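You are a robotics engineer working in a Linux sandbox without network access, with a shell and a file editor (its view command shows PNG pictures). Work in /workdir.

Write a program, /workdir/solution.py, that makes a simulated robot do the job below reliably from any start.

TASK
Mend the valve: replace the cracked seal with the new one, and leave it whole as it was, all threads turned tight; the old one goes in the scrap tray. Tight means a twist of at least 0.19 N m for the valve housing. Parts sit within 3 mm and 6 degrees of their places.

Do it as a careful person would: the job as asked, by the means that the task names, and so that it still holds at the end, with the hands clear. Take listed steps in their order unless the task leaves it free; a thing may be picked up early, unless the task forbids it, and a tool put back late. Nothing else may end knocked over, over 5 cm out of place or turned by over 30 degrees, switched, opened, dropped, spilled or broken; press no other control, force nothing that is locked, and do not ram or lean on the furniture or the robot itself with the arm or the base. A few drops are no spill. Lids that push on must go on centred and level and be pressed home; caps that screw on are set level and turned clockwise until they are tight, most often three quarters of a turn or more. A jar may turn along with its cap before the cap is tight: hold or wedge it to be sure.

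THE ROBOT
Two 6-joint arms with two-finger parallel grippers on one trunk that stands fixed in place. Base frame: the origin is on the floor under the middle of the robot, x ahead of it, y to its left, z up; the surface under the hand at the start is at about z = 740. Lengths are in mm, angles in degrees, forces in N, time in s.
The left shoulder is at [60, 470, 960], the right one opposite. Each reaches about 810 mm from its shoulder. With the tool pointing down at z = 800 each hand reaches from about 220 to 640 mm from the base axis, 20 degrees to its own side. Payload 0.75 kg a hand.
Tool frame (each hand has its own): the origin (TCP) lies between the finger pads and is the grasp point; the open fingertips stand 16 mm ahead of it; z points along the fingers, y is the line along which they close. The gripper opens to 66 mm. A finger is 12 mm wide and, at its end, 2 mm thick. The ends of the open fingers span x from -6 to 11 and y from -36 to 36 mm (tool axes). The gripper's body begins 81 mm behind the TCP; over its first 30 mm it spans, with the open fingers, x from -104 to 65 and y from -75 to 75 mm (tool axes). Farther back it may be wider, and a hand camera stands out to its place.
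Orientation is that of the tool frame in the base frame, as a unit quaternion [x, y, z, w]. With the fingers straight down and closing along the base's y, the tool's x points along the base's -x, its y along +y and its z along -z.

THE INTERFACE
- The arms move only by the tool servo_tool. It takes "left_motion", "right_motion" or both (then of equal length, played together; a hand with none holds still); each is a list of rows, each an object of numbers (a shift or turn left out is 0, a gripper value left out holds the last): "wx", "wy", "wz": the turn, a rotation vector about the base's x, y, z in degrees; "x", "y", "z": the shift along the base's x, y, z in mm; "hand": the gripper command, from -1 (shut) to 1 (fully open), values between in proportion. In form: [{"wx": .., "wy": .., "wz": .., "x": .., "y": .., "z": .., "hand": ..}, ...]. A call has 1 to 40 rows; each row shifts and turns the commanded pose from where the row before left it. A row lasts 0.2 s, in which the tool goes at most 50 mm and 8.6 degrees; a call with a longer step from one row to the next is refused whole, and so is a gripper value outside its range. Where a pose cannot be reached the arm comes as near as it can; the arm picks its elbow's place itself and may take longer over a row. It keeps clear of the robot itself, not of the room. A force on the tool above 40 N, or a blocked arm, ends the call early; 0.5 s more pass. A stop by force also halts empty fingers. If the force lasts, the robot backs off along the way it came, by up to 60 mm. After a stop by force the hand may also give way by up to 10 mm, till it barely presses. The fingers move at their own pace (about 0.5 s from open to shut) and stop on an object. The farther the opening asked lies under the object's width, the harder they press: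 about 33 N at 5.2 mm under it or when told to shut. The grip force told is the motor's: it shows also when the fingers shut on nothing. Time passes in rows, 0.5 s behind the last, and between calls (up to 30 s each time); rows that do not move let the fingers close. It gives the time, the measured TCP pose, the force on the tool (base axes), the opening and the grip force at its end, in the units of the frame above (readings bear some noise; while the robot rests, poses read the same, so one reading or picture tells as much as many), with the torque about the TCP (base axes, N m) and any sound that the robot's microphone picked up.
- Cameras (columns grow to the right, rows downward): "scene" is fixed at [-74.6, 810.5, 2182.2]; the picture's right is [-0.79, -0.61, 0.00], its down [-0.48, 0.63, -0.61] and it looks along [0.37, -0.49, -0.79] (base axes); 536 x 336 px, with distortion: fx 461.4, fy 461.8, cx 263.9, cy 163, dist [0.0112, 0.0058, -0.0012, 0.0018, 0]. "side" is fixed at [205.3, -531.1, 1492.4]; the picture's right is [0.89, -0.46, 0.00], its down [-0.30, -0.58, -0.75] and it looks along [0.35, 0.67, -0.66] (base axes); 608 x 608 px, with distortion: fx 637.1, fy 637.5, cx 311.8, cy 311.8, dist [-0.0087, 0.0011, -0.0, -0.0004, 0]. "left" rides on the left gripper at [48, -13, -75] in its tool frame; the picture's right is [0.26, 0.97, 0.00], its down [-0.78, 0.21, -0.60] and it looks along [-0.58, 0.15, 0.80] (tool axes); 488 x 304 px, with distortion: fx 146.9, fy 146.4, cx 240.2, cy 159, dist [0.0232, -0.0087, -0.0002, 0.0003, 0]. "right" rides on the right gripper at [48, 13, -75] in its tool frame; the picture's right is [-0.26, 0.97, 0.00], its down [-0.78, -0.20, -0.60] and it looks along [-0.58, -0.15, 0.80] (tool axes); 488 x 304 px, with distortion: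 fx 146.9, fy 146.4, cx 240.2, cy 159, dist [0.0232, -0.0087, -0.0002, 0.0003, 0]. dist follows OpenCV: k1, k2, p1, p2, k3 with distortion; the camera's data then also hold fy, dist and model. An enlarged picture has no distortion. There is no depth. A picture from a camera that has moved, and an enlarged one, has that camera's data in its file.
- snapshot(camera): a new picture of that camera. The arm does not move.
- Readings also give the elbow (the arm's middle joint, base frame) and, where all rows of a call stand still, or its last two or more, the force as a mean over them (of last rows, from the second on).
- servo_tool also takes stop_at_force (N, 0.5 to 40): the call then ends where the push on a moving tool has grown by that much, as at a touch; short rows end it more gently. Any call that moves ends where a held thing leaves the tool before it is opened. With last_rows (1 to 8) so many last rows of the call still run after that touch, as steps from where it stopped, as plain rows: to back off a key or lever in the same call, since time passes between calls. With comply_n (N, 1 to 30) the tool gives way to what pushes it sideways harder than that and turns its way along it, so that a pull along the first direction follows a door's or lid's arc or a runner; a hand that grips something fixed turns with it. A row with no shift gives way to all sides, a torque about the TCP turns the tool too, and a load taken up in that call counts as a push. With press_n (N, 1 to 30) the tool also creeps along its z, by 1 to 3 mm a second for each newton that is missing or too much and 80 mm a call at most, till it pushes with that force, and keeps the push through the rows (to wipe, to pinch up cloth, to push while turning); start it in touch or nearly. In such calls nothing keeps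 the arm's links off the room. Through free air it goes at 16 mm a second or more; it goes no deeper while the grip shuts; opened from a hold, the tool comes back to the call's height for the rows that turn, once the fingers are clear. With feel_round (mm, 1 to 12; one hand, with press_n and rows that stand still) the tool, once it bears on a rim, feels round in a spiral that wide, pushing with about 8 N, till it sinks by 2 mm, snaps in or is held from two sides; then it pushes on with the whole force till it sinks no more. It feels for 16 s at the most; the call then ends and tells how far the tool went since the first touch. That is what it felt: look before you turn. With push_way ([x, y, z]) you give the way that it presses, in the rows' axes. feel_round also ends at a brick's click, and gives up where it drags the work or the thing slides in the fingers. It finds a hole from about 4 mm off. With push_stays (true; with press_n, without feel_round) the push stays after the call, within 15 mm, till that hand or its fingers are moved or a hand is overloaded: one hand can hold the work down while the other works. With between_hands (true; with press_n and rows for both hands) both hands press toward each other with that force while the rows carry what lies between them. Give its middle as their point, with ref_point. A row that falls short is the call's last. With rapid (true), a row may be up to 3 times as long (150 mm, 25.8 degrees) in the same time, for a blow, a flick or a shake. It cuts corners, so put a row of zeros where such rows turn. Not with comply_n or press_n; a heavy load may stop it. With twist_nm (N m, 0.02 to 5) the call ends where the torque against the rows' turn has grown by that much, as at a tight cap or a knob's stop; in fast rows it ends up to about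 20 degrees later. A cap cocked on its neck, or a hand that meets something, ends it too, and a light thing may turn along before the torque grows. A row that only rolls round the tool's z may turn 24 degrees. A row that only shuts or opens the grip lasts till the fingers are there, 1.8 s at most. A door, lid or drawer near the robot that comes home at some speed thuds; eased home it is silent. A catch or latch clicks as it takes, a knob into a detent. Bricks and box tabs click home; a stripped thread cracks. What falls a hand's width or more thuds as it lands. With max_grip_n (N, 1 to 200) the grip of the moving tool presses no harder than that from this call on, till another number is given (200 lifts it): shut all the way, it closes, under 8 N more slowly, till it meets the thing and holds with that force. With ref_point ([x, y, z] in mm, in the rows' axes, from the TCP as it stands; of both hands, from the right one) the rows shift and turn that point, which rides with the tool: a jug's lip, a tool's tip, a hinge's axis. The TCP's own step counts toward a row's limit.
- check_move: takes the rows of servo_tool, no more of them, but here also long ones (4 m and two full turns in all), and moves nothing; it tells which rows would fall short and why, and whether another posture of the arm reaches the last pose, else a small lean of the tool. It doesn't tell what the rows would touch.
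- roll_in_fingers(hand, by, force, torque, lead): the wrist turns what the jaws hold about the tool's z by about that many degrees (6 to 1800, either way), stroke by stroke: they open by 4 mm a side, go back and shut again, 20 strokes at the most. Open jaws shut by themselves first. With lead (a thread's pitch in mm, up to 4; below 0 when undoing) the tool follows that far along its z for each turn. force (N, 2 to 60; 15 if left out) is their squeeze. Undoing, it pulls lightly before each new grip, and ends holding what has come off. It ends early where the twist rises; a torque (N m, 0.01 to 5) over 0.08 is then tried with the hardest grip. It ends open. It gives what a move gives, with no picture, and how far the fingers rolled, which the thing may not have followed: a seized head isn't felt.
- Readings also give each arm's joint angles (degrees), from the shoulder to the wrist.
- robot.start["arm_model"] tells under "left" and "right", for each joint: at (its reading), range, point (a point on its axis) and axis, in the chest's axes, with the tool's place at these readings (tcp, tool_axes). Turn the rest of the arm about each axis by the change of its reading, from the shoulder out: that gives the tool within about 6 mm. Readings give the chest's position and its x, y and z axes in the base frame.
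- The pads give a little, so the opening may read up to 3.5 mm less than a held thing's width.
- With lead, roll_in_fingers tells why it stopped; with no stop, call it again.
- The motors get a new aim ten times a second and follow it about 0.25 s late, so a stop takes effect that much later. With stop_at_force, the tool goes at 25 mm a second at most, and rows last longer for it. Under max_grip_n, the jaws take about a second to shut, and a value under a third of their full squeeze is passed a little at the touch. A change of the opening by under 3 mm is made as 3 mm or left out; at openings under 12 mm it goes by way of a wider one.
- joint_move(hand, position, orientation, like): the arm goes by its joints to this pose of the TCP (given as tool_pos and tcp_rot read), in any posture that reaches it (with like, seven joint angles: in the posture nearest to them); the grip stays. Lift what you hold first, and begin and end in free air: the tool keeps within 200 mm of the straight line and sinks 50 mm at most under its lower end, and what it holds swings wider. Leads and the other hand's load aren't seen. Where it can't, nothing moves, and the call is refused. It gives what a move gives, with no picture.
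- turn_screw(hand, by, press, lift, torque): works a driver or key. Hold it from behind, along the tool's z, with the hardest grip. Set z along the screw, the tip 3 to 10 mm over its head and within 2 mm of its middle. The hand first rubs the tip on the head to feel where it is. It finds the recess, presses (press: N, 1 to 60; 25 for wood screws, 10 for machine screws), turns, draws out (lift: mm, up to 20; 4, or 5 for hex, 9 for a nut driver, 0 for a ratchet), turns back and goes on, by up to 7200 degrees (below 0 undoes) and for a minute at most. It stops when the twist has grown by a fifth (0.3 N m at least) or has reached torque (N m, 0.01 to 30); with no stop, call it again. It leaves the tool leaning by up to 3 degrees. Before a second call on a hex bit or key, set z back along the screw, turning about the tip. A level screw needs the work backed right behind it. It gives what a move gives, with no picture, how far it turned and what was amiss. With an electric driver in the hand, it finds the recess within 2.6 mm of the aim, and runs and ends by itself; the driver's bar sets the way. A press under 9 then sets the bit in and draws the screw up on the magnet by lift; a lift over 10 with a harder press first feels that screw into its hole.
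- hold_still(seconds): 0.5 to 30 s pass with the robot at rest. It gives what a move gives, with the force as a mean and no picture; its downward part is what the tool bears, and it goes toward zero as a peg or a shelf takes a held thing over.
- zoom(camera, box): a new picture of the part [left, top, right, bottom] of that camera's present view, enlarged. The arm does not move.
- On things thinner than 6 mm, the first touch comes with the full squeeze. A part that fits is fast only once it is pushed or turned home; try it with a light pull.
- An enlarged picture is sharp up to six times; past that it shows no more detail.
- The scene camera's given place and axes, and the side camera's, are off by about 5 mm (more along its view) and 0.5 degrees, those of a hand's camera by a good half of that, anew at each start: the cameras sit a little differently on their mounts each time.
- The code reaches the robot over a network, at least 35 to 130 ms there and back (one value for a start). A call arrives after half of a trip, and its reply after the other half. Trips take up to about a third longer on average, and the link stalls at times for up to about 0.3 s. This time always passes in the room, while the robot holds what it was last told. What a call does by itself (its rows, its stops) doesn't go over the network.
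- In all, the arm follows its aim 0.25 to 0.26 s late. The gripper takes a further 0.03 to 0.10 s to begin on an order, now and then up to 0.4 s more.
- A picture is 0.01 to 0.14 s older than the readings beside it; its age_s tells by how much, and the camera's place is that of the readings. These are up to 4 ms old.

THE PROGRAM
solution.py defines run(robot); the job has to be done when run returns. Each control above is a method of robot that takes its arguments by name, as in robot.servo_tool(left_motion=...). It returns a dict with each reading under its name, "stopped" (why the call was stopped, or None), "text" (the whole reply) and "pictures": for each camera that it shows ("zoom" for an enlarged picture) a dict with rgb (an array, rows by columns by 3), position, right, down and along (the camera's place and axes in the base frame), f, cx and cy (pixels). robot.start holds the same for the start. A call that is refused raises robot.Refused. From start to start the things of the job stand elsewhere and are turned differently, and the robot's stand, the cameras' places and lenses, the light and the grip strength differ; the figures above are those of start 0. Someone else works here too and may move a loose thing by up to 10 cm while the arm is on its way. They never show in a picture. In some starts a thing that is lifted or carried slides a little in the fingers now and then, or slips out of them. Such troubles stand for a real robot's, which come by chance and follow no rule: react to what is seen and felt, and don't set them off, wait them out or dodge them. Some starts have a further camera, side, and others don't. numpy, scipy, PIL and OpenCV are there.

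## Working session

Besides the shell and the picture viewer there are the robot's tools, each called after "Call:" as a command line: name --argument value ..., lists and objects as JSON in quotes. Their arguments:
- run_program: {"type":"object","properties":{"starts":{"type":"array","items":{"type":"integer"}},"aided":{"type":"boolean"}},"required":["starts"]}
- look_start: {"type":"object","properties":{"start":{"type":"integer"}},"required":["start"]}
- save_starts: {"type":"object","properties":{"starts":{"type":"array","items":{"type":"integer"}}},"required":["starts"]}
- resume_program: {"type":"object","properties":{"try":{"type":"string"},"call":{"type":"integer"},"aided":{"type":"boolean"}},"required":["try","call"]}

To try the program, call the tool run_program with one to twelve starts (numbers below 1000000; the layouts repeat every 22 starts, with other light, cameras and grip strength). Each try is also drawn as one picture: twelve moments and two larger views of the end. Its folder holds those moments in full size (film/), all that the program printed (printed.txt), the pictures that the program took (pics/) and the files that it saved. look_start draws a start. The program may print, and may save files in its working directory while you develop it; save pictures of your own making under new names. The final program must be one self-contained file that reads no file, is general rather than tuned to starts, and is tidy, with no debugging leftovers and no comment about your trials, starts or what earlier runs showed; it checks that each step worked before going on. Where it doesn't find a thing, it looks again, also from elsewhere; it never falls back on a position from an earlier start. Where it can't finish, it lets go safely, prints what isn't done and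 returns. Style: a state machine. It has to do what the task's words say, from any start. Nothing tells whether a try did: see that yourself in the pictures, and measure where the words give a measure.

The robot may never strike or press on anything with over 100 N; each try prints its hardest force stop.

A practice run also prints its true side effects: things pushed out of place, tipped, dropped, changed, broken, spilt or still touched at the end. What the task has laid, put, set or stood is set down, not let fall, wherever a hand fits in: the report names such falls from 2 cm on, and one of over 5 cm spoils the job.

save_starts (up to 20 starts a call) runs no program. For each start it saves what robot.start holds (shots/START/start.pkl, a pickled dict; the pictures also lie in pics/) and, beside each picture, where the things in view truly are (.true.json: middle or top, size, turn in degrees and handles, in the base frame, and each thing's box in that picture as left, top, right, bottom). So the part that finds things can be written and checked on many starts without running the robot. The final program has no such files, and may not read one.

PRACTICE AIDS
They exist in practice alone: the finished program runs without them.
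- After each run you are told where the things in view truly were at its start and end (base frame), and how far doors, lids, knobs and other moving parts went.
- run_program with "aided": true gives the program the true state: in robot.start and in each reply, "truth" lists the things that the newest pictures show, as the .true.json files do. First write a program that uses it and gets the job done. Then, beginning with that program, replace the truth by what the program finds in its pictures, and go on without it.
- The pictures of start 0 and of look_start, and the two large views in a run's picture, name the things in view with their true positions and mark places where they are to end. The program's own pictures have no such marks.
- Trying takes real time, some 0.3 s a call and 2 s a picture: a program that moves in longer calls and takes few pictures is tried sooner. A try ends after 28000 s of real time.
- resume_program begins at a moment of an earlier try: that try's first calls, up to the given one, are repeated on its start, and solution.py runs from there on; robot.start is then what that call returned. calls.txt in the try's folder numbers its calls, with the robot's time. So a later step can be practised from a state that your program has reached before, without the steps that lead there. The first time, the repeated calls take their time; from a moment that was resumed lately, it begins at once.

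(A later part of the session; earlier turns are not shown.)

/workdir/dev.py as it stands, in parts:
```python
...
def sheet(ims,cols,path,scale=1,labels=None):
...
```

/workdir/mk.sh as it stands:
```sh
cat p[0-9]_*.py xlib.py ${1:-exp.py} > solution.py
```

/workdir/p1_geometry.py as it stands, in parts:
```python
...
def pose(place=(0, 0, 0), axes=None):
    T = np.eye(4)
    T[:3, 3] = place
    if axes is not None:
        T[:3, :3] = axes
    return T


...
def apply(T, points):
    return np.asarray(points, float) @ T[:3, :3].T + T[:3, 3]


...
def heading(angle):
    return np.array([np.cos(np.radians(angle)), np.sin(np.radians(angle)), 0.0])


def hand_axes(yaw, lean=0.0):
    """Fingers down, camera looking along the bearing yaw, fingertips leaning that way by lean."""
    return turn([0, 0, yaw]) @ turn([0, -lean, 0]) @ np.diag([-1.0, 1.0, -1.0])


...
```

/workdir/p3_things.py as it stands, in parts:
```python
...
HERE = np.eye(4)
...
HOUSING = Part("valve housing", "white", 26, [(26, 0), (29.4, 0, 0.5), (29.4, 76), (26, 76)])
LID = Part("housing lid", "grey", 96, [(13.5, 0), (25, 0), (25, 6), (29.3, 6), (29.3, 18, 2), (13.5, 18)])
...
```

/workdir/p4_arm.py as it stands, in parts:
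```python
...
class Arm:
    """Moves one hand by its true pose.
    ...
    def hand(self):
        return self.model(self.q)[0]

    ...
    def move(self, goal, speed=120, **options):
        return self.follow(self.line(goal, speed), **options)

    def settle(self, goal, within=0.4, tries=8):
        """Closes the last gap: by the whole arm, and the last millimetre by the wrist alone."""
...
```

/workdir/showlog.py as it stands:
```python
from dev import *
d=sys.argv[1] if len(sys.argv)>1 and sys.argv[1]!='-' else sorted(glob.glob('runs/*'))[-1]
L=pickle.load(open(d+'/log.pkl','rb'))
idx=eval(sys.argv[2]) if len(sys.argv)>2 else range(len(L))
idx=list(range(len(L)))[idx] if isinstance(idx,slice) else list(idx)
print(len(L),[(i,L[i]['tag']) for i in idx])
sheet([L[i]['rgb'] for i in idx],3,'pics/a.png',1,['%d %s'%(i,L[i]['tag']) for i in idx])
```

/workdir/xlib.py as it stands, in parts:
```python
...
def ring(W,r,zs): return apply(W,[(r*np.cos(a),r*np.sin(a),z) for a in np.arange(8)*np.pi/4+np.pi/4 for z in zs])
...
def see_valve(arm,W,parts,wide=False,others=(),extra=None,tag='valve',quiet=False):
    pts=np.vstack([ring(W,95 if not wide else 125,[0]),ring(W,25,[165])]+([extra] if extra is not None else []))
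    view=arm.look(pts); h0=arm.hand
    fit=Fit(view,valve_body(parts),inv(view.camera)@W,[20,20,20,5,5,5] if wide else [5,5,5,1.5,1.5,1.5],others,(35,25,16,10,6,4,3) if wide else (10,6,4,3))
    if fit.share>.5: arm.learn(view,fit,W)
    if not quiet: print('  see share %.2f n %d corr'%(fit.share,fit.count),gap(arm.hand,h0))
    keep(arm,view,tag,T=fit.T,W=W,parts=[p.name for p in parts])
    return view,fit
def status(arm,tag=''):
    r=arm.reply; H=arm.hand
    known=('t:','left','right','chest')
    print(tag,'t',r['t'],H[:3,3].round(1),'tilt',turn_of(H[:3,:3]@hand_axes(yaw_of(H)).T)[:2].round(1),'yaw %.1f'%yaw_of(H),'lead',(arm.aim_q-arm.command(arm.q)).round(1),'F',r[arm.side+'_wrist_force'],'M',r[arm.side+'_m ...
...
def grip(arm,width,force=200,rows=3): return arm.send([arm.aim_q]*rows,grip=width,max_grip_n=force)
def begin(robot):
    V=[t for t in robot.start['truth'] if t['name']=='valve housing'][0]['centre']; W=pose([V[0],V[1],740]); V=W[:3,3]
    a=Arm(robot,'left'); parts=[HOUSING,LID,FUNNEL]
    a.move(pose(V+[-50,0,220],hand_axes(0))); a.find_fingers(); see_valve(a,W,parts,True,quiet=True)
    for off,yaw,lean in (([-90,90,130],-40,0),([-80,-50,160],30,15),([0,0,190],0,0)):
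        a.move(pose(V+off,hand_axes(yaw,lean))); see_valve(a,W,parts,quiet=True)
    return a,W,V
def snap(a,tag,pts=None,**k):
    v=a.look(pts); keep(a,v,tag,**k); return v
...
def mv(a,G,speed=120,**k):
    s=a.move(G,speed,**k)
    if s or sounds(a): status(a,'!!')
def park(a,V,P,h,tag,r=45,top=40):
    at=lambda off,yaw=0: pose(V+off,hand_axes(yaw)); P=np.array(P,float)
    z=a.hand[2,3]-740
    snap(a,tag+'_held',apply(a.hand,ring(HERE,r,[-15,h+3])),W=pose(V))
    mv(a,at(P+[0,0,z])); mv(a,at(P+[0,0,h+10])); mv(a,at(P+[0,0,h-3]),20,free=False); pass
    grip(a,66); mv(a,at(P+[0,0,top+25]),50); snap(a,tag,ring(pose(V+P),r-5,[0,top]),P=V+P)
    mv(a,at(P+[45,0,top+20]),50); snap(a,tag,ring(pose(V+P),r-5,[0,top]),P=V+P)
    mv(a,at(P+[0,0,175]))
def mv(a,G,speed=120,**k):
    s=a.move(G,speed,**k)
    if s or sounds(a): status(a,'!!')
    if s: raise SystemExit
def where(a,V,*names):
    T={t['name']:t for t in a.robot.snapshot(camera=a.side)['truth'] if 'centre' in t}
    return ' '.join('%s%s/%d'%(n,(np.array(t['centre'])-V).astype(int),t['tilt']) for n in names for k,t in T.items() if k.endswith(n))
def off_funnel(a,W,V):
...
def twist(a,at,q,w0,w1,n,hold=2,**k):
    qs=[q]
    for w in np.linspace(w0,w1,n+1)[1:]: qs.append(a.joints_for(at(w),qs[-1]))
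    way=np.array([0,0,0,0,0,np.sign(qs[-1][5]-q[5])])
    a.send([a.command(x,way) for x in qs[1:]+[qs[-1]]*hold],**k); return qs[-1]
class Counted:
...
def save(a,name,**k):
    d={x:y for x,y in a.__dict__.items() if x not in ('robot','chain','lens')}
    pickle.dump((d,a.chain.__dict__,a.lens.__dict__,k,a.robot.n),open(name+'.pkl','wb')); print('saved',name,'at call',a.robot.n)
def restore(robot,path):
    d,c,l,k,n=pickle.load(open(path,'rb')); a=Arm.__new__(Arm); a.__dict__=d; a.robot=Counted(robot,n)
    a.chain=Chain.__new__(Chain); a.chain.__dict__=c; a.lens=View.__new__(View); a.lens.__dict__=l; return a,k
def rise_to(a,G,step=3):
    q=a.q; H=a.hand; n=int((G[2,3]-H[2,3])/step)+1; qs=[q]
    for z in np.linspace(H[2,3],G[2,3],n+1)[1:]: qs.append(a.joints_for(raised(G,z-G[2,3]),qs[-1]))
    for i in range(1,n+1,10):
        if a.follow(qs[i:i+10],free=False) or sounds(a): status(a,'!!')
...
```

```bash
cd /workdir && cat >> xlib.py <<'E'
def T_of(a,V):
    return {t['name']:np.array(t['centre'])-V for t in a.robot.snapshot(camera=a.side)['truth'] if 'centre' in t}
def unhook(a,V):
    H=a.hand
    for d in ((0,-2),(2,0),(0,2),(-2,0),(0,-3),(3,0),(0,3),(-3,0)):
        if T_of(a,V).get('valve piston',[0,0,82])[2]<84: break
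        a.move(pose(H[:3,3]+[*d,0],H[:3,:3]),20,free=False); print('   wiggle',d)
    a.settle(H)
def draw_off(a,V,z1,name,step=10):
    at=lambda off,yaw=0: pose(V+off,hand_axes(yaw))
    z=a.hand[2,3]-740; out=[]
    while z<z1:
        z+=step; rise_to(a,at([0,0,z]),2); T=T_of(a,V); p=T.get('valve piston',[0,0,82])
        out.append('%d:%d'%(z,p[2]-82))
        if p[2]>83: print(name,'HOOKED',z,p,T.get(name)); unhook(a,V)
    print(name,' '.join(out),where(a,V,name,'piston'))
def survey(a,W,V,tag,top=140):
    at=lambda off,yaw=0: pose(V+off,hand_axes(yaw))
    for off,yaw,lean in (([-80,60,70],-35,20),([-60,-60,90],40,15),([-20,0,150],0,0)):
        mv(a,at([off[0],off[1],170],yaw)); mv(a,pose(V+off,hand_axes(yaw,lean))); snap(a,tag,np.vstack([ring(W,88,[0]),ring(W,15,[top])]),W=W); snap(a,tag+'_z',ring(W,35,[26,70]),W=W); mv(a,at([off[0],off[1],170],yaw))
    mv(a,at([0,0,170]))
E
cat > exp.py <<'E'
def run(robot):
    a,W,V=begin(Counted(robot))
    at=lambda off,yaw=0: pose(V+off,hand_axes(yaw))
    off_funnel(a,W,V)
    mv(a,at([0,0,170])); see_valve(a,W,[HOUSING,LID],quiet=True); a.settle(at([0,0,125]))
    mv(a,at([0,0,104]),30); a.settle(at([0,0,104])); grip(a,0); draw_off(a,V,160,'housing lid'); park(a,V,[-50,150,0],8,'lid',top=18)
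    mv(a,at([0,0,170])); see_valve(a,W,[HOUSING],quiet=True); mv(a,at([0,0,150],-50)); see_valve(a,W,[HOUSING],quiet=True); a.settle(at([0,0,115],-50))
    mv(a,at([0,0,88],-60),30)
    for k in range(9):
        a.settle(at([0,0,88],-60)); grip(a,0); q=twist(a,lambda w:at([0,0,88],w),a.q,-60,60 if k!=6 else 0,20)
        if k==6: break
        grip(a,66); q=twist(a,lambda w:at([0,0,88],w),a.q,60,-60,20)
    draw_off(a,V,205,'valve housing',20)
    park(a,V,[-100,260,0],56,'housing',top=76)
    mv(a,at([0,0,170])); save(a,'bare',W=W)
    see_valve(a,W,[],quiet=True); a.settle(at([0,0,120])); mv(a,at([0,0,74]),40); a.settle(at([0,0,74])); grip(a,0,15,7); status(a,'float')
    snap(a,'float_grip',apply(a.hand,ring(HERE,28,[-65,5])),W=W)
    draw_off(a,V,150,'valve float'); park(a,V,[50,150,0],7,'float',top=24)
    survey(a,W,V,'collar_on'); save(a,'collar',W=W)
E
sh mk.sh
```

```text
(no output)
```

Call:
run_program --starts '[1]' --aided true

```text
start 1: the program ran to its end; ended at 409 s after 244 calls; force stops 0; side effects: none; picture: runs/026_start1/film.png
truly, at the start (base frame, mm): valve piston middle [520.0, 310.0, 822.0], turned -90.0 degrees; new seal middle [532.0, 38.0, 762.0], turned -80.0 degrees; valve housing middle [520.0, 310.0, 804.0], turned -90.0 degrees; housing lid middle [520.0, 310.0, 845.0], turned -90.0 degrees; overflow funnel middle [520.0, 310.0, 884.0], turned -90.0 degrees; cracked seal middle [520.0, 310.0, 789.0], turned -90.0 degrees; scrap top [520.0, -180.0, 744.0], turned -90.0 degrees; seal stand middle [532.0, 38.0, 753.0], turned -80.0 degrees; scrap tray middle [520.0, -180.0, 752.0], turned -90.0 degrees
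truly, at the end (base frame, mm): valve piston middle [519.0, 310.0, 822.0], turned -91.0 degrees; new seal middle [532.0, 38.0, 762.0], turned -80.0 degrees; backing collar middle [519.0, 310.0, 799.0], turned -91.0 degrees; valve float middle [573.0, 460.0, 752.0], turned -92.0 degrees; valve housing middle [422.0, 571.0, 778.0], turned -27.0 degrees; housing lid middle [471.0, 459.0, 749.0], turned -90.0 degrees; overflow funnel middle [372.0, 439.0, 759.0], turned -90.0 degrees; cracked seal middle [519.0, 310.0, 789.0], turned -91.0 degrees; scrap top [520.0, -180.0, 744.0], turned -90.0 degrees; seal stand middle [532.0, 38.0, 753.0], turned -80.0 degrees; leaflet middle [760.0, 78.0, 873.0], turned -92.0 degrees; scrap tray middle [520.0, -180.0, 752.0], turned -90.0 degrees
funnel 2.0 funnel[ -1   1 178]/0 piston[ 0  1 82]/0 lid[  0   0 105]/0
!! t 71.5 [518.2 310.2 853.1] tilt [0.1 0.4] yaw -0.1 lead [-0.  -0.1 -0.2 -0.  -0.1  0.1] F [-3.8, 2.1, -5.1] M [-0.05, -0.36, -0.03] w 57.4 28.6  ['heard: pop']
housing lid HOOKED 124.59144177010444 [ 0.  1. 90.] [ -2.   0. 121.]
   wiggle (0, -2)
   wiggle (2, 0)
   wiggle (0, 2)
   wiggle (-2, 0)
   wiggle (0, -3)
   wiggle (3, 0)
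   wiggle (0, 3)
   wiggle (-3, 0)
housing lid HOOKED 134.59144177010444 [ 0.  0. 94.] [ -1.   0. 132.]
   wiggle (0, -2)
   wiggle (2, 0)
housing lid HOOKED 144.59144177010444 [-1. -1. 93.] [ -2.   0. 142.]
   wiggle (0, -2)
   wiggle (2, 0)
   wiggle (0, 2)
housing lid HOOKED 154.59144177010444 [-1. -1. 95.] [ -2.   0. 153.]
   wiggle (0, -2)
   wiggle (2, 0)
   wiggle (0, 2)
   wiggle (-2, 0)
   wiggle (0, -3)
housing lid 114:0 124:8 134:12 144:11 154:13 164:0 housing lid[ -1   0 165]/0 piston[ 0  0 82]/0
valve housing 111:0 131:0 151:0 171:0 191:0 211:0 valve housing[  1  -1 194]/2 piston[ 0  0 82]/0
saved bare at call 194
float t 341.6 [520.2 310.1 816. ] tilt [ 0.2 -0.3] yaw 0.2 lead [-0.1  0.  -0.   0.2  0.  -0.1] F [1.7, -0.4, -0.5] M [-0.06, 0.08, -0.01] w 47.2 13.0  
valve float 86:0 96:0 106:0 116:0 126:0 136:0 146:0 156:0 valve float[ -1  -2 158]/1 piston[-1  0 82]/0
saved collar at call 244
```

```bash
cd /workdir && python showlog.py - "slice(-12,None)"
```

```text
28 [(16, 'housing'), (17, 'valve'), (18, 'float_grip'), (19, 'float_held'), (20, 'float'), (21, 'float'), (22, 'collar_on'), (23, 'collar_on_z'), (24, 'collar_on'), (25, 'collar_on_z'), (26, 'collar_on'), (27, 'collar_on_z')]
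```

View /workdir/pics/a.png

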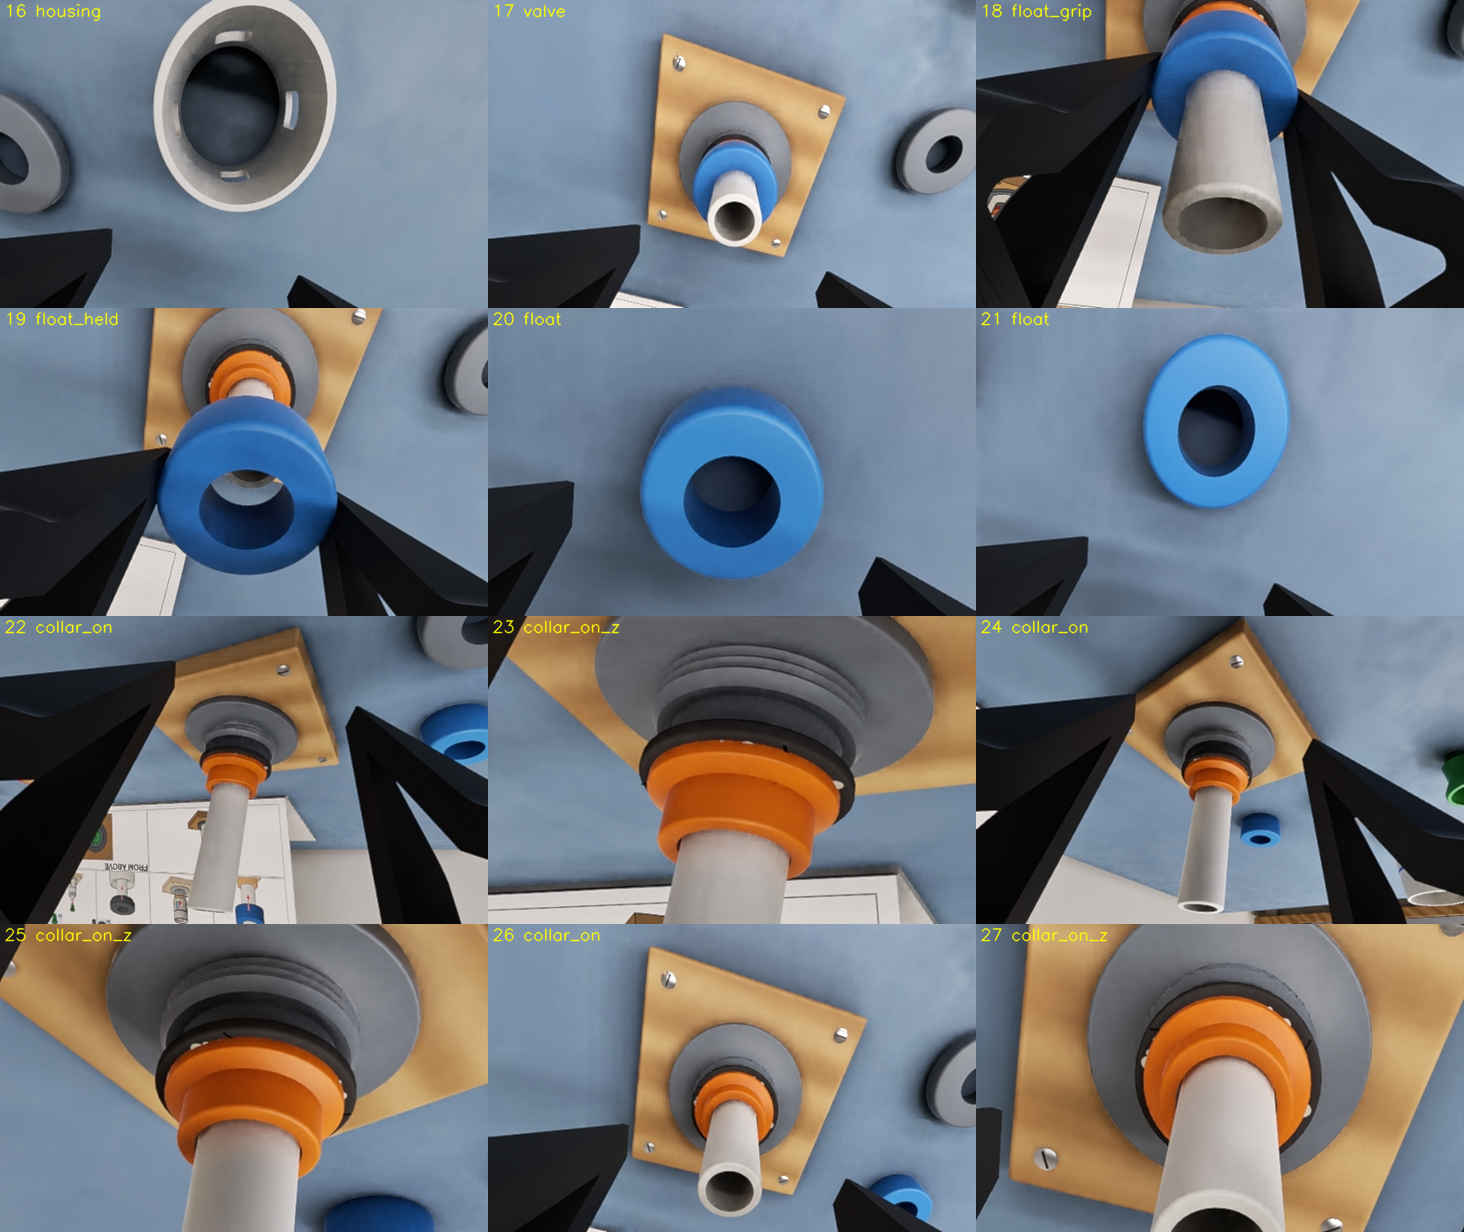

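```bash
cd /workdir && cat > exp.py <<'E'
def pz(a,V):
    T={t['name']:t for t in a.robot.snapshot(camera=a.side)['truth'] if 'centre' in t}
    p,l=T['valve piston'],T['housing lid']
    return p['centre'][2]-822, l['yaw']-p['yaw'], (np.array(l['centre'])-V)[:2].astype(int)
def run(robot):
    a,W,V=begin(Counted(robot))
    at=lambda off,yaw=0: pose(V+off,hand_axes(yaw))
    off_funnel(a,W,V)
    mv(a,at([0,0,170])); see_valve(a,W,[HOUSING,LID],quiet=True); a.settle(at([0,0,125]))
    mv(a,at([0,0,104]),30); a.settle(at([0,0,104])); grip(a,0); save(a,'lid',W=W)
    rise_to(a,at([0,0,112]),2); a.settle(at([0,0,112]))
    for yaw in (11,7,4,15,19,0):
        a.settle(at([0,0,112],yaw)); a.move(at([0,0,124],yaw),20,free=False); out=[]
        for ang in range(0,360,60):
            d=3*heading(ang)
            a.move(at(d+[0,0,124],yaw),20,free=False); a.move(at(d+[0,0,130],yaw),20,free=False); r=pz(a,V); out.append('%d(%d)'%r[:2])
            if r[0]>1: unhook(a,V)
            a.move(at([0,0,124],yaw),20,free=False)
        print(yaw,' '.join(out)); a.move(at([0,0,112],yaw),20,free=False); print('   ',where(a,V,'lid','piston'))
E
sh mk.sh
```

```text
(no output)
```

Call:
run_program --starts '[1]' --aided true

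```text
start 1: the program ran to its end; ended at 372 s after 253 calls; force stops 0; side effects: fv lid is still touched; picture: runs/027_start1/film.png
truly, at the start (base frame, mm): valve piston middle [520.0, 310.0, 822.0], turned -90.0 degrees; new seal middle [532.0, 38.0, 762.0], turned -80.0 degrees; valve housing middle [520.0, 310.0, 804.0], turned -90.0 degrees; housing lid middle [520.0, 310.0, 845.0], turned -90.0 degrees; overflow funnel middle [520.0, 310.0, 884.0], turned -90.0 degrees; cracked seal middle [520.0, 310.0, 789.0], turned -90.0 degrees; scrap top [520.0, -180.0, 744.0], turned -90.0 degrees; seal stand middle [532.0, 38.0, 753.0], turned -80.0 degrees; scrap tray middle [520.0, -180.0, 752.0], turned -90.0 degrees
truly, at the end (base frame, mm): valve piston middle [521.0, 311.0, 822.0], turned -90.0 degrees; new seal middle [532.0, 38.0, 762.0], turned -80.0 degrees; valve float middle [520.0, 311.0, 819.0], turned -90.0 degrees; valve housing middle [520.0, 310.0, 804.0], turned -90.0 degrees; housing lid middle [523.0, 309.0, 866.0], turned -90.0 degrees; overflow funnel middle [372.0, 439.0, 759.0], turned -90.0 degrees; cracked seal middle [520.0, 311.0, 789.0], turned -90.0 degrees; scrap top [520.0, -180.0, 744.0], turned -90.0 degrees; seal stand middle [532.0, 38.0, 753.0], turned -80.0 degrees; leaflet middle [760.0, 78.0, 873.0], turned -92.0 degrees; scrap tray middle [520.0, -180.0, 752.0], turned -90.0 degrees
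funnel 2.0 funnel[  0   0 178]/0 piston[ 0  1 82]/0 lid[  0   0 105]/0
saved lid at call 49
!! t 84.5 [519.5 309.5 849.7] tilt [0.1 0.3] yaw -0.1 lead [-0.1 -0.4  0.1 -0.  -0.1  0. ] F [7.3, -2.8, -1.2] M [0.2, 0.27, 0.0] w 57.4 28.9  ['heard: pop']
11 0(13) 0(13) 0(13) 0(14) 0(14) 0(14)
    lid[ -1   0 114]/0 piston[ 0  0 82]/0
7 0(10) 0(10) 0(10) 0(10) 0(10) 0(10)
    lid[  0   0 113]/0 piston[ 0  0 82]/0
4 0(6) 0(6) 0(6) 0(6) 0(6) 1(6)
    lid[ -1   0 114]/0 piston[ 0  0 82]/0
15 0(17) 0(17) 0(17) 1(17) 0(17) 0(17)
    lid[ -1   0 115]/0 piston[ 0  0 82]/0
   wiggle (0, -2)
19 3(21) 1(21) 0(21) 0(21) 0(21) 0(21)
    lid[  0   0 115]/0 piston[-1  0 82]/0
   wiggle (0, -2)
   wiggle (2, 0)
   wiggle (0, 2)
0 1(2) 0(1) 0(1) 0(1) 0(1) 4(0)
    lid[  3  -1 126]/2 piston[ 1  1 82]/2
```

```bash
cd /workdir && cat > exp.py <<'E'
def run(robot):
    a,k=restore(robot,'/workdir/runs/026_start1/collar.pkl'); W=k['W']; V=W[:3,3]
    at=lambda off,yaw=0: pose(V+off,hand_axes(yaw))
    see_valve(a,W,[],quiet=True); a.settle(at([0,0,120])); mv(a,at([0,0,58]),40); a.settle(at([0,0,58])); grip(a,0,15,7); status(a,'collar')
    snap(a,'collar_grip',apply(a.hand,ring(HERE,28,[-75,5])),W=W)
    draw_off(a,V,150,'backing collar'); park(a,V,[-200,40,0],7,'collar',top=16)
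    survey(a,W,V,'seal_on'); save(a,'seal',W=W)
    see_valve(a,W,[],quiet=True); a.settle(at([0,0,120])); mv(a,at([0,0,45]),40); a.settle(at([0,0,45])); status(a,'open'); grip(a,0,8,10); status(a,'seal')
    snap(a,'seal_grip',apply(a.hand,ring(HERE,28,[-75,5])),W=W)
    draw_off(a,V,150,'cracked seal'); status(a,'seal'); snap(a,'seal_held',apply(a.hand,ring(HERE,30,[-6,0])),W=W); save(a,'sealheld',W=W)
    park(a,V,[-100,-120,0],2,'seal',top=4)
    survey(a,W,V,'bare'); save(a,'empty',W=W)
    N=T_of(a,np.zeros(3)).get('new seal',np.array([532,38,762.])); N=pose([N[0],N[1],740])
    for off,yaw,lean in (([-60,40,60],-35,20),([-20,0,90],0,10),([-70,0,40],0,25)):
        mv(a,pose(N[:3,3]+off+[0,0,100],hand_axes(yaw,lean))); mv(a,pose(N[:3,3]+off,hand_axes(yaw,lean))); snap(a,'stand',ring(N,45,[0,30]),W=N)
E
sh mk.sh
```

```text
(no output)
```

Call:
resume_program --try "026_start1" --call 244 --aided true

```text
start 1: the program crashed; ended at 888 s after 389 calls; force stops 0; side effects: none; picture: runs/028_start1/film.png
truly, at the start (base frame, mm): valve piston middle [520.0, 310.0, 822.0], turned -90.0 degrees; new seal middle [532.0, 38.0, 762.0], turned -80.0 degrees; valve housing middle [520.0, 310.0, 804.0], turned -90.0 degrees; housing lid middle [520.0, 310.0, 845.0], turned -90.0 degrees; overflow funnel middle [520.0, 310.0, 884.0], turned -90.0 degrees; cracked seal middle [520.0, 310.0, 789.0], turned -90.0 degrees; scrap top [520.0, -180.0, 744.0], turned -90.0 degrees; seal stand middle [532.0, 38.0, 753.0], turned -80.0 degrees; scrap tray middle [520.0, -180.0, 752.0], turned -90.0 degrees
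truly, at the end (base frame, mm): valve piston middle [427.0, 184.0, 793.0], turned -93.0 degrees; new seal middle [532.0, 38.0, 762.0], turned -80.0 degrees; backing collar middle [320.0, 348.0, 748.0], turned -92.0 degrees; valve float middle [573.0, 460.0, 752.0], turned -92.0 degrees; valve housing middle [422.0, 571.0, 778.0], turned -27.0 degrees; housing lid middle [471.0, 459.0, 749.0], turned -90.0 degrees; overflow funnel middle [372.0, 439.0, 759.0], turned -90.0 degrees; cracked seal middle [427.0, 184.0, 760.0], turned -94.0 degrees; scrap top [520.0, -180.0, 744.0], turned -90.0 degrees; seal stand middle [532.0, 38.0, 753.0], turned -80.0 degrees; scrap tray middle [520.0, -180.0, 752.0], turned -90.0 degrees; leaflet middle [760.0, 78.0, 873.0], turned -92.0 degrees
cked seal HOOKED 106.70627527420072 [ -5.   0. 140.] [  0.   0. 108.]
   wiggle (0, -2)
   wiggle (2, 0)
   wiggle (0, 2)
   wiggle (-2, 0)
   wiggle (0, -3)
   wiggle (3, 0)
   wiggle (0, 3)
   wiggle (-3, 0)
cracked seal HOOKED 116.70627527420072 [ -5.  -1. 149.] [  0.  -1. 117.]
   wiggle (0, -2)
   wiggle (2, 0)
   wiggle (0, 2)
   wiggle (-2, 0)
   wiggle (0, -3)
   wiggle (3, 0)
   wiggle (0, 3)
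   wiggle (-3, 0)
cracked seal HOOKED 126.70627527420072 [ -5.  -1. 160.] [  1.  -1. 128.]
   wiggle (0, -2)
   wiggle (2, 0)
   wiggle (0, 2)
   wiggle (-2, 0)
   wiggle (0, -3)
   wiggle (3, 0)
   wiggle (0, 3)
   wiggle (-3, 0)
cracked seal HOOKED 136.70627527420072 [ -4.  -1. 170.] [  1.  -1. 138.]
   wiggle (0, -2)
   wiggle (2, 0)
   wiggle (0, 2)
   wiggle (-2, 0)
   wiggle (0, -3)
   wiggle (3, 0)
   wiggle (0, 3)
   wiggle (-3, 0)
cracked seal HOOKED 146.70627527420072 [ -5.  -1. 179.] [  0.  -1. 147.]
   wiggle (0, -2)
   wiggle (2, 0)
   wiggle (0, 2)
   wiggle (-2, 0)
   wiggle (0, -3)
   wiggle (3, 0)
   wiggle (0, 3)
   wiggle (-3, 0)
cracked seal HOOKED 156.70627527420072 [ -5.  -1. 190.] [  0.  -1. 158.]
   wiggle (0, -2)
   wiggle (2, 0)
   wiggle (0, 2)
   wiggle (-2, 0)
   wiggle (0, -3)
   wiggle (3, 0)
   wiggle (0, 3)
   wiggle (-3, 0)
cracked seal 56:7 66:18 76:27 86:36 96:47 106:58 116:67 126:78 136:88 146:97 156:108 cracked seal[  0  -1 157]/10 piston[ -6  -1 189]/10
seal t 833.7 [520.1 309.9 894.5] tilt [0.3 0. ] yaw -0.3 lead [-0.  -0.   0.   0.1 -0.   0. ] F [-4.4, 2.5, -2.9] M [-0.16, -0.17, -0.01] w 49.4 7.5  
saved sealheld at call 603
saved empty at call 629
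Traceback (most recent call last):
  File "solution.py", line 752, in run
    mv(a,pose(N[:3,3]+off+[0,0,100],hand_axes(yaw,lean))); mv(a,pose(N[:3,3]+off,hand_axes(yaw,lean))); snap(a,'stand',ring(N,45,[0,30]),W=N)
    ~~^^^^^^^^^^^^^^^^^^^^^^^^^^^^^^^^^^^^^^^^^^^^^^^^^^^
  File "solution.py", line 668, in mv
    s=a.move(G,speed,**k)
  File "solution.py", line 587, in move
    return self.follow(self.line(goal, speed), **options)
           ~~~~~~~~~~~^^^^^^^^^^^^^^^^^^^^^^^^^^^^^^^^^^^
  File "solution.py", line 560, in follow
    moves = np.abs(q - last) > 0.03
                   ~~^~~~~~
TypeError: unsupported operand type(s) for -: 'NoneType' and 'float'
```

```bash
cd /workdir && python showlog.py - "[1,2,3,6,8,10,12,13,15,18,20,22,23,24,25]"
```

```text
Traceback (most recent call last):
  File "/workdir/showlog.py", line 6, in <module>
    print(len(L),[(i,L[i]['tag']) for i in idx])
                     ~^^^
IndexError: list index out of range
```

View /workdir/pics/a.png

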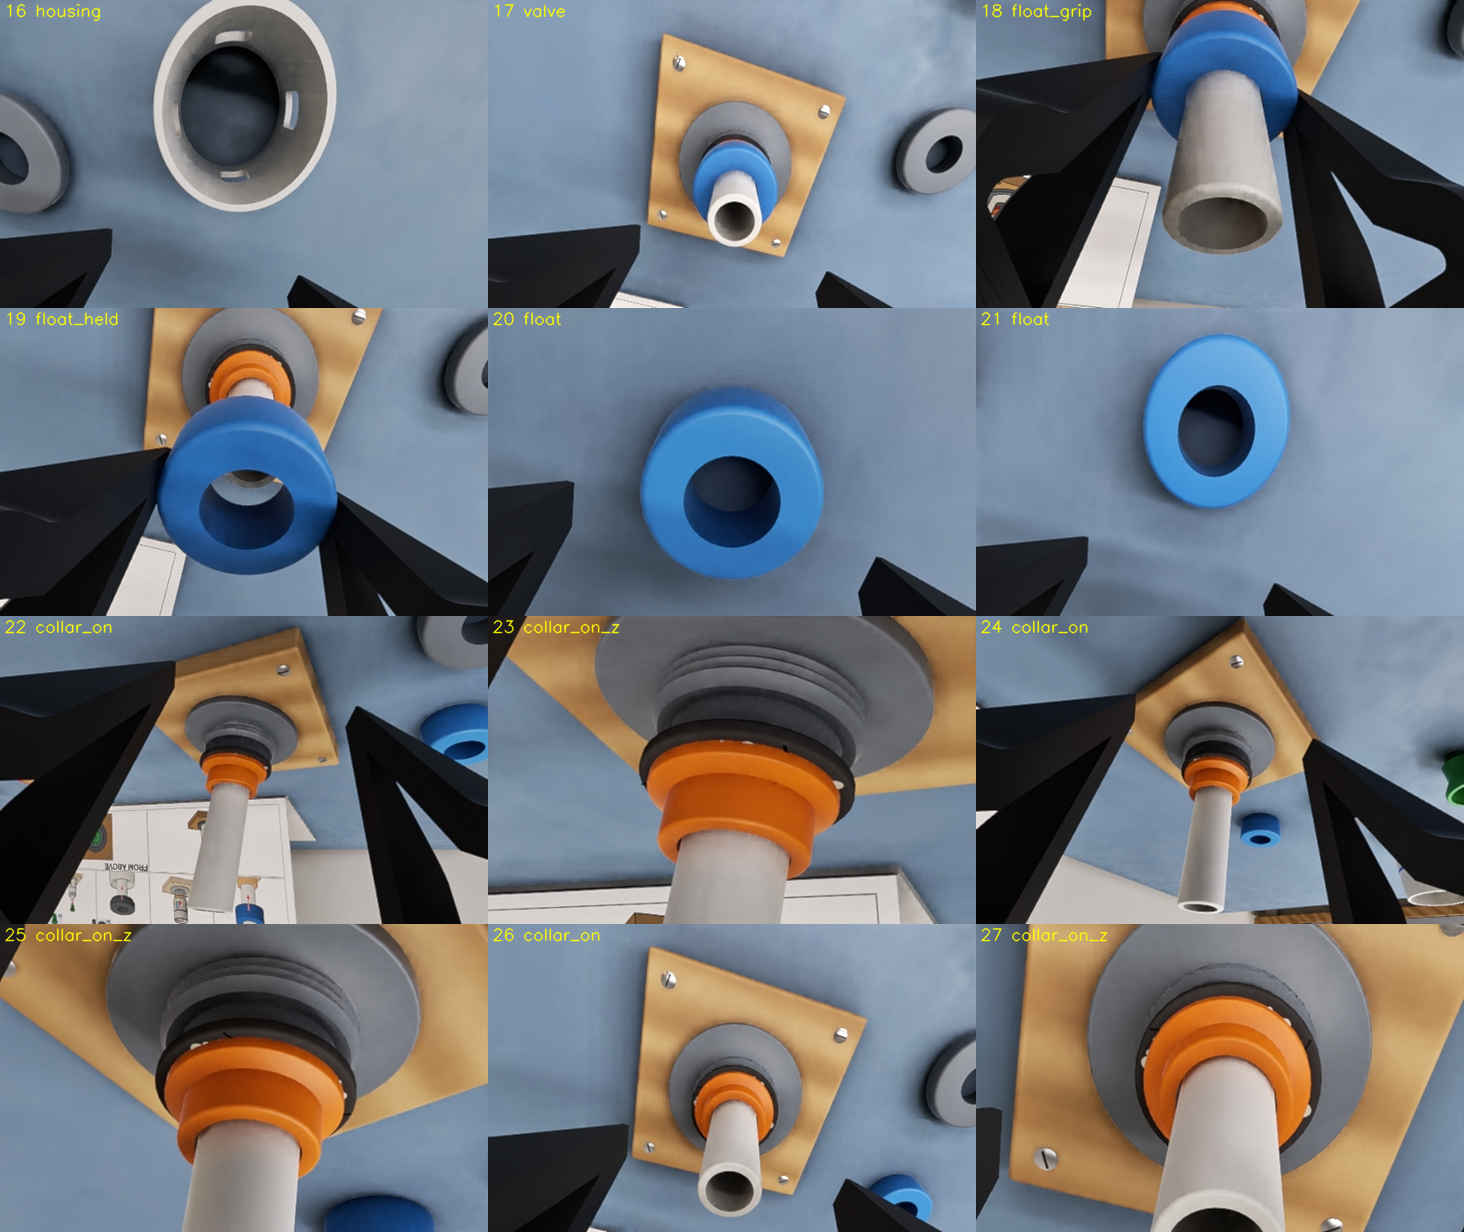

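```bash
cd /workdir && grep -v wiggle runs/028_start1/printed.txt | cut -c1-220 | head -12; python showlog.py - "[1,2,3,6,8,10,12,13,14,15,18,20]"
```

```text
collar t 429.1 [520.3 309.4 800. ] tilt [-0.2 -0.3] yaw 0.2 lead [-0.   0.   0.  -0.1  0.1 -0.1] F [-0.5, -0.5, -0.6] M [-0.02, -0.18, -0.02] w 33.3 13.8  
backing collar HOOKED 99.96987215868694 [-1.  0. 90.] [-2. -1. 95.]
backing collar HOOKED 149.96987215868694 [-1. -1. 92.] [ -2.  -2. 147.]
backing collar 69:0 79:0 89:0 99:8 109:0 119:0 129:0 139:1 149:10 159:0 backing collar[ -1  -1 159]/1 piston[ 1  0 82]/0
saved seal at call 335
open t 566.0 [520.5 310.2 786.6] tilt [ 0.  -0.2] yaw 0.0 lead [-0.   0.  -0.   0.1  0.1 -0.1] F [3.0, -1.6, -0.4] M [0.12, 0.14, 0.02] w 65.9 0.0  
seal t 569.8 [520.4 309.9 786.7] tilt [-0.2 -0.1] yaw 0.1 lead [ 0.1  0.   0.  -0.1  0.1  0. ] F [-0.4, -0.8, -0.5] M [0.08, 0.0, 0.0] w 49.4 7.4  
cracked seal HOOKED 56.70627527420072 [-1.  0. 89.] [-1.  0. 56.]
cracked seal HOOKED 66.70627527420072 [ -4.   0. 100.] [-1.  0. 67.]
cracked seal HOOKED 76.70627527420072 [ -6.   0. 109.] [ 0.  0. 76.]
cracked seal HOOKED 86.70627527420072 [ -5.  -1. 118.] [ 0. -1. 86.]
cracked seal HOOKED 96.70627527420072 [ -6.  -1. 129.] [ 0. -1. 97.]
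24 [(1, 'collar_grip'), (2, 'collar_held'), (3, 'collar'), (6, 'seal_on_z'), (8, 'seal_on_z'), (10, 'seal_on_z'), (12, 'seal_grip'), (13, 'seal_held'), (14, 'seal_held'), (15, 'seal'), (18, 'bare_z'), (20, 'bare_z')]
```

View /workdir/pics/a.png

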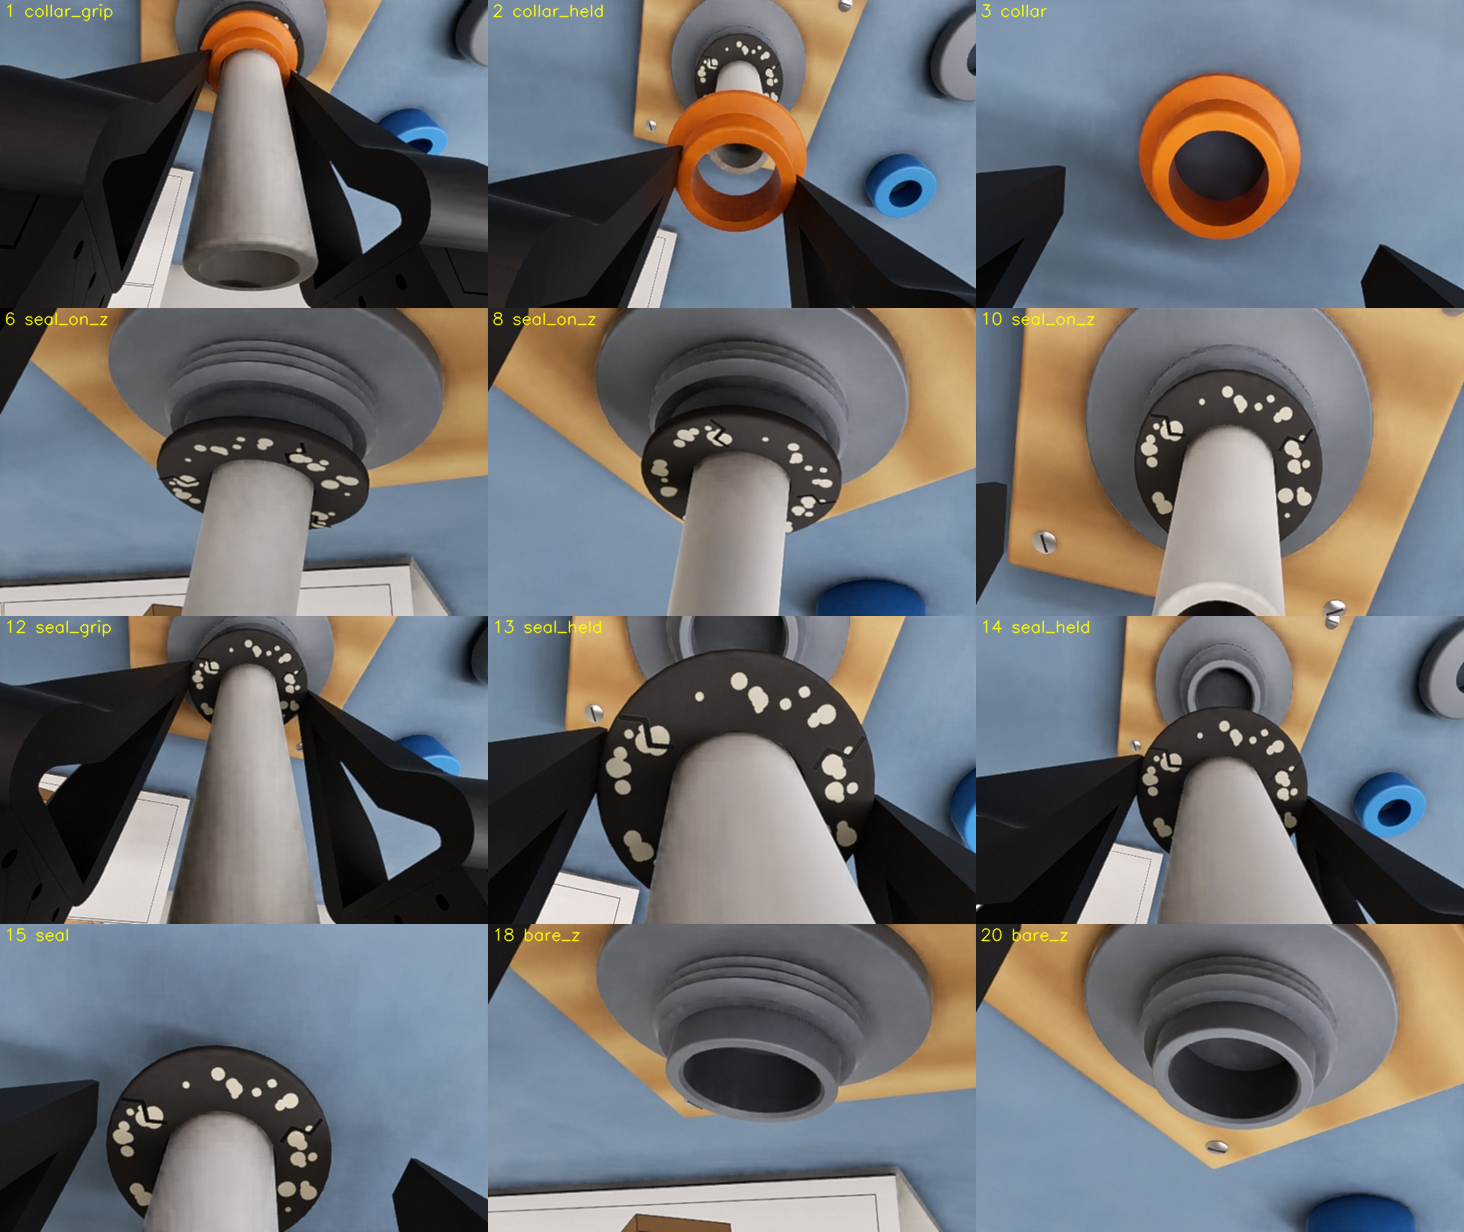

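```bash
cd /workdir && ls pics | head -50; python showlog.py runs/022_start1 "[30,32,34,36,38,40]"; python - <<'E'
import pickle
L=pickle.load(open('/workdir/runs/022_start1/log.pkl','rb'))
print([(i,l['tag']) for i,l in enumerate(L)][20:])
E
```

```text
a.png
all_ortho.png
all_scene.png
all_side.png
b.png
42 [(30, 'collar'), (32, 'no collar'), (34, 'valve'), (36, 'cracked seal_held'), (38, 'cracked seal'), (40, 'no cracked seal')]
[(20, 'float_held'), (21, 'float'), (22, 'float'), (23, 'no float'), (24, 'no float'), (25, 'no float'), (26, 'valve'), (27, 'collar_grip'), (28, 'collar_held'), (29, 'collar'), (30, 'collar'), (31, 'no collar'), (32, 'no collar'), (33, 'no collar'), (34, 'valve'), (35, 'cracked seal_grip'), (36, 'cracked seal_held'), (37, 'cracked seal'), (38, 'cracked seal'), (39, 'no cracked seal'), (40, 'no cracked seal'), (41, 'no cracked seal')]
```

View /workdir/pics/a.png

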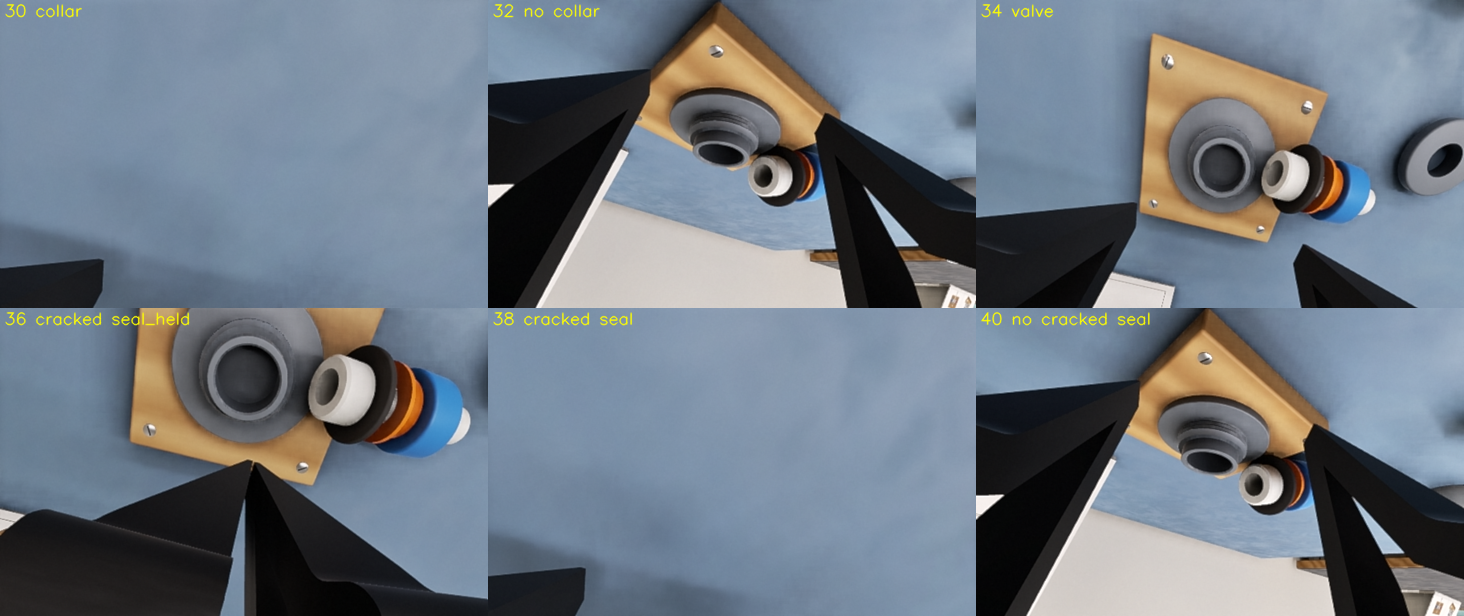

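```bash
cd /workdir && ls runs/001*/pics runs/002*/pics 2>/dev/null | grep png | head -40; sed -n 1,40p runs/001*/solution.py | head -60
```

```text
sed: can't read runs/001*/solution.py: No such file or directory
```

```bash
cd /workdir && cat > exp.py <<'E'
def run(robot):
    a=Arm(robot,'left'); L=[t for t in robot.start['truth'] if t['name']=='valve housing'][0]['centre']
    V=np.array([L[0],L[1],740.])
    mv(a,pose([420,200,1000],hand_axes(0,20)))
    mv(a,pose([560,90,930],hand_axes(-5,65)))
    for y in (220,150,80,10,-60):
        for z in (930,820):
            snap(a,'leaf',np.array([[760,y+dy,z+dz] for dy in (-60,60) for dz in (-60,60)],float))
    snap(a,'all')
E
sh mk.sh
```

```text
(no output)
```

Call:
run_program --starts '[1]' --aided true

```text
start 1: the program ran to its end; ended at 9 s after 13 calls; force stops 0; side effects: none; picture: runs/029_start1/film.png
truly, at the start (base frame, mm): valve piston middle [520.0, 310.0, 822.0], turned -90.0 degrees; new seal middle [532.0, 38.0, 762.0], turned -80.0 degrees; valve housing middle [520.0, 310.0, 804.0], turned -90.0 degrees; housing lid middle [520.0, 310.0, 845.0], turned -90.0 degrees; overflow funnel middle [520.0, 310.0, 884.0], turned -90.0 degrees; cracked seal middle [520.0, 310.0, 789.0], turned -90.0 degrees; scrap top [520.0, -180.0, 744.0], turned -90.0 degrees; seal stand middle [532.0, 38.0, 753.0], turned -80.0 degrees; scrap tray middle [520.0, -180.0, 752.0], turned -90.0 degrees
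truly, at the end (base frame, mm): valve piston middle [520.0, 310.0, 822.0], turned -90.0 degrees; new seal middle [532.0, 38.0, 762.0], turned -80.0 degrees; valve housing middle [520.0, 310.0, 804.0], turned -90.0 degrees; housing lid middle [520.0, 310.0, 845.0], turned -90.0 degrees; overflow funnel middle [520.0, 310.0, 884.0], turned -90.0 degrees; cracked seal middle [520.0, 310.0, 789.0], turned -90.0 degrees; scrap top [520.0, -180.0, 744.0], turned -90.0 degrees; seal stand middle [532.0, 38.0, 753.0], turned -80.0 degrees; leaflet middle [760.0, 78.0, 873.0], turned -92.0 degrees; scrap tray middle [520.0, -180.0, 752.0], turned -90.0 degrees
```

```bash
cd /workdir && python - <<'E'
from dev import *
L=pickle.load(open(sorted(glob.glob('runs/*'))[-1]+'/log.pkl','rb'))
sheet([l['rgb'][::-1,::-1] for l in L],3,'pics/a.png',1.1)
E
```

```text
(no output)
```

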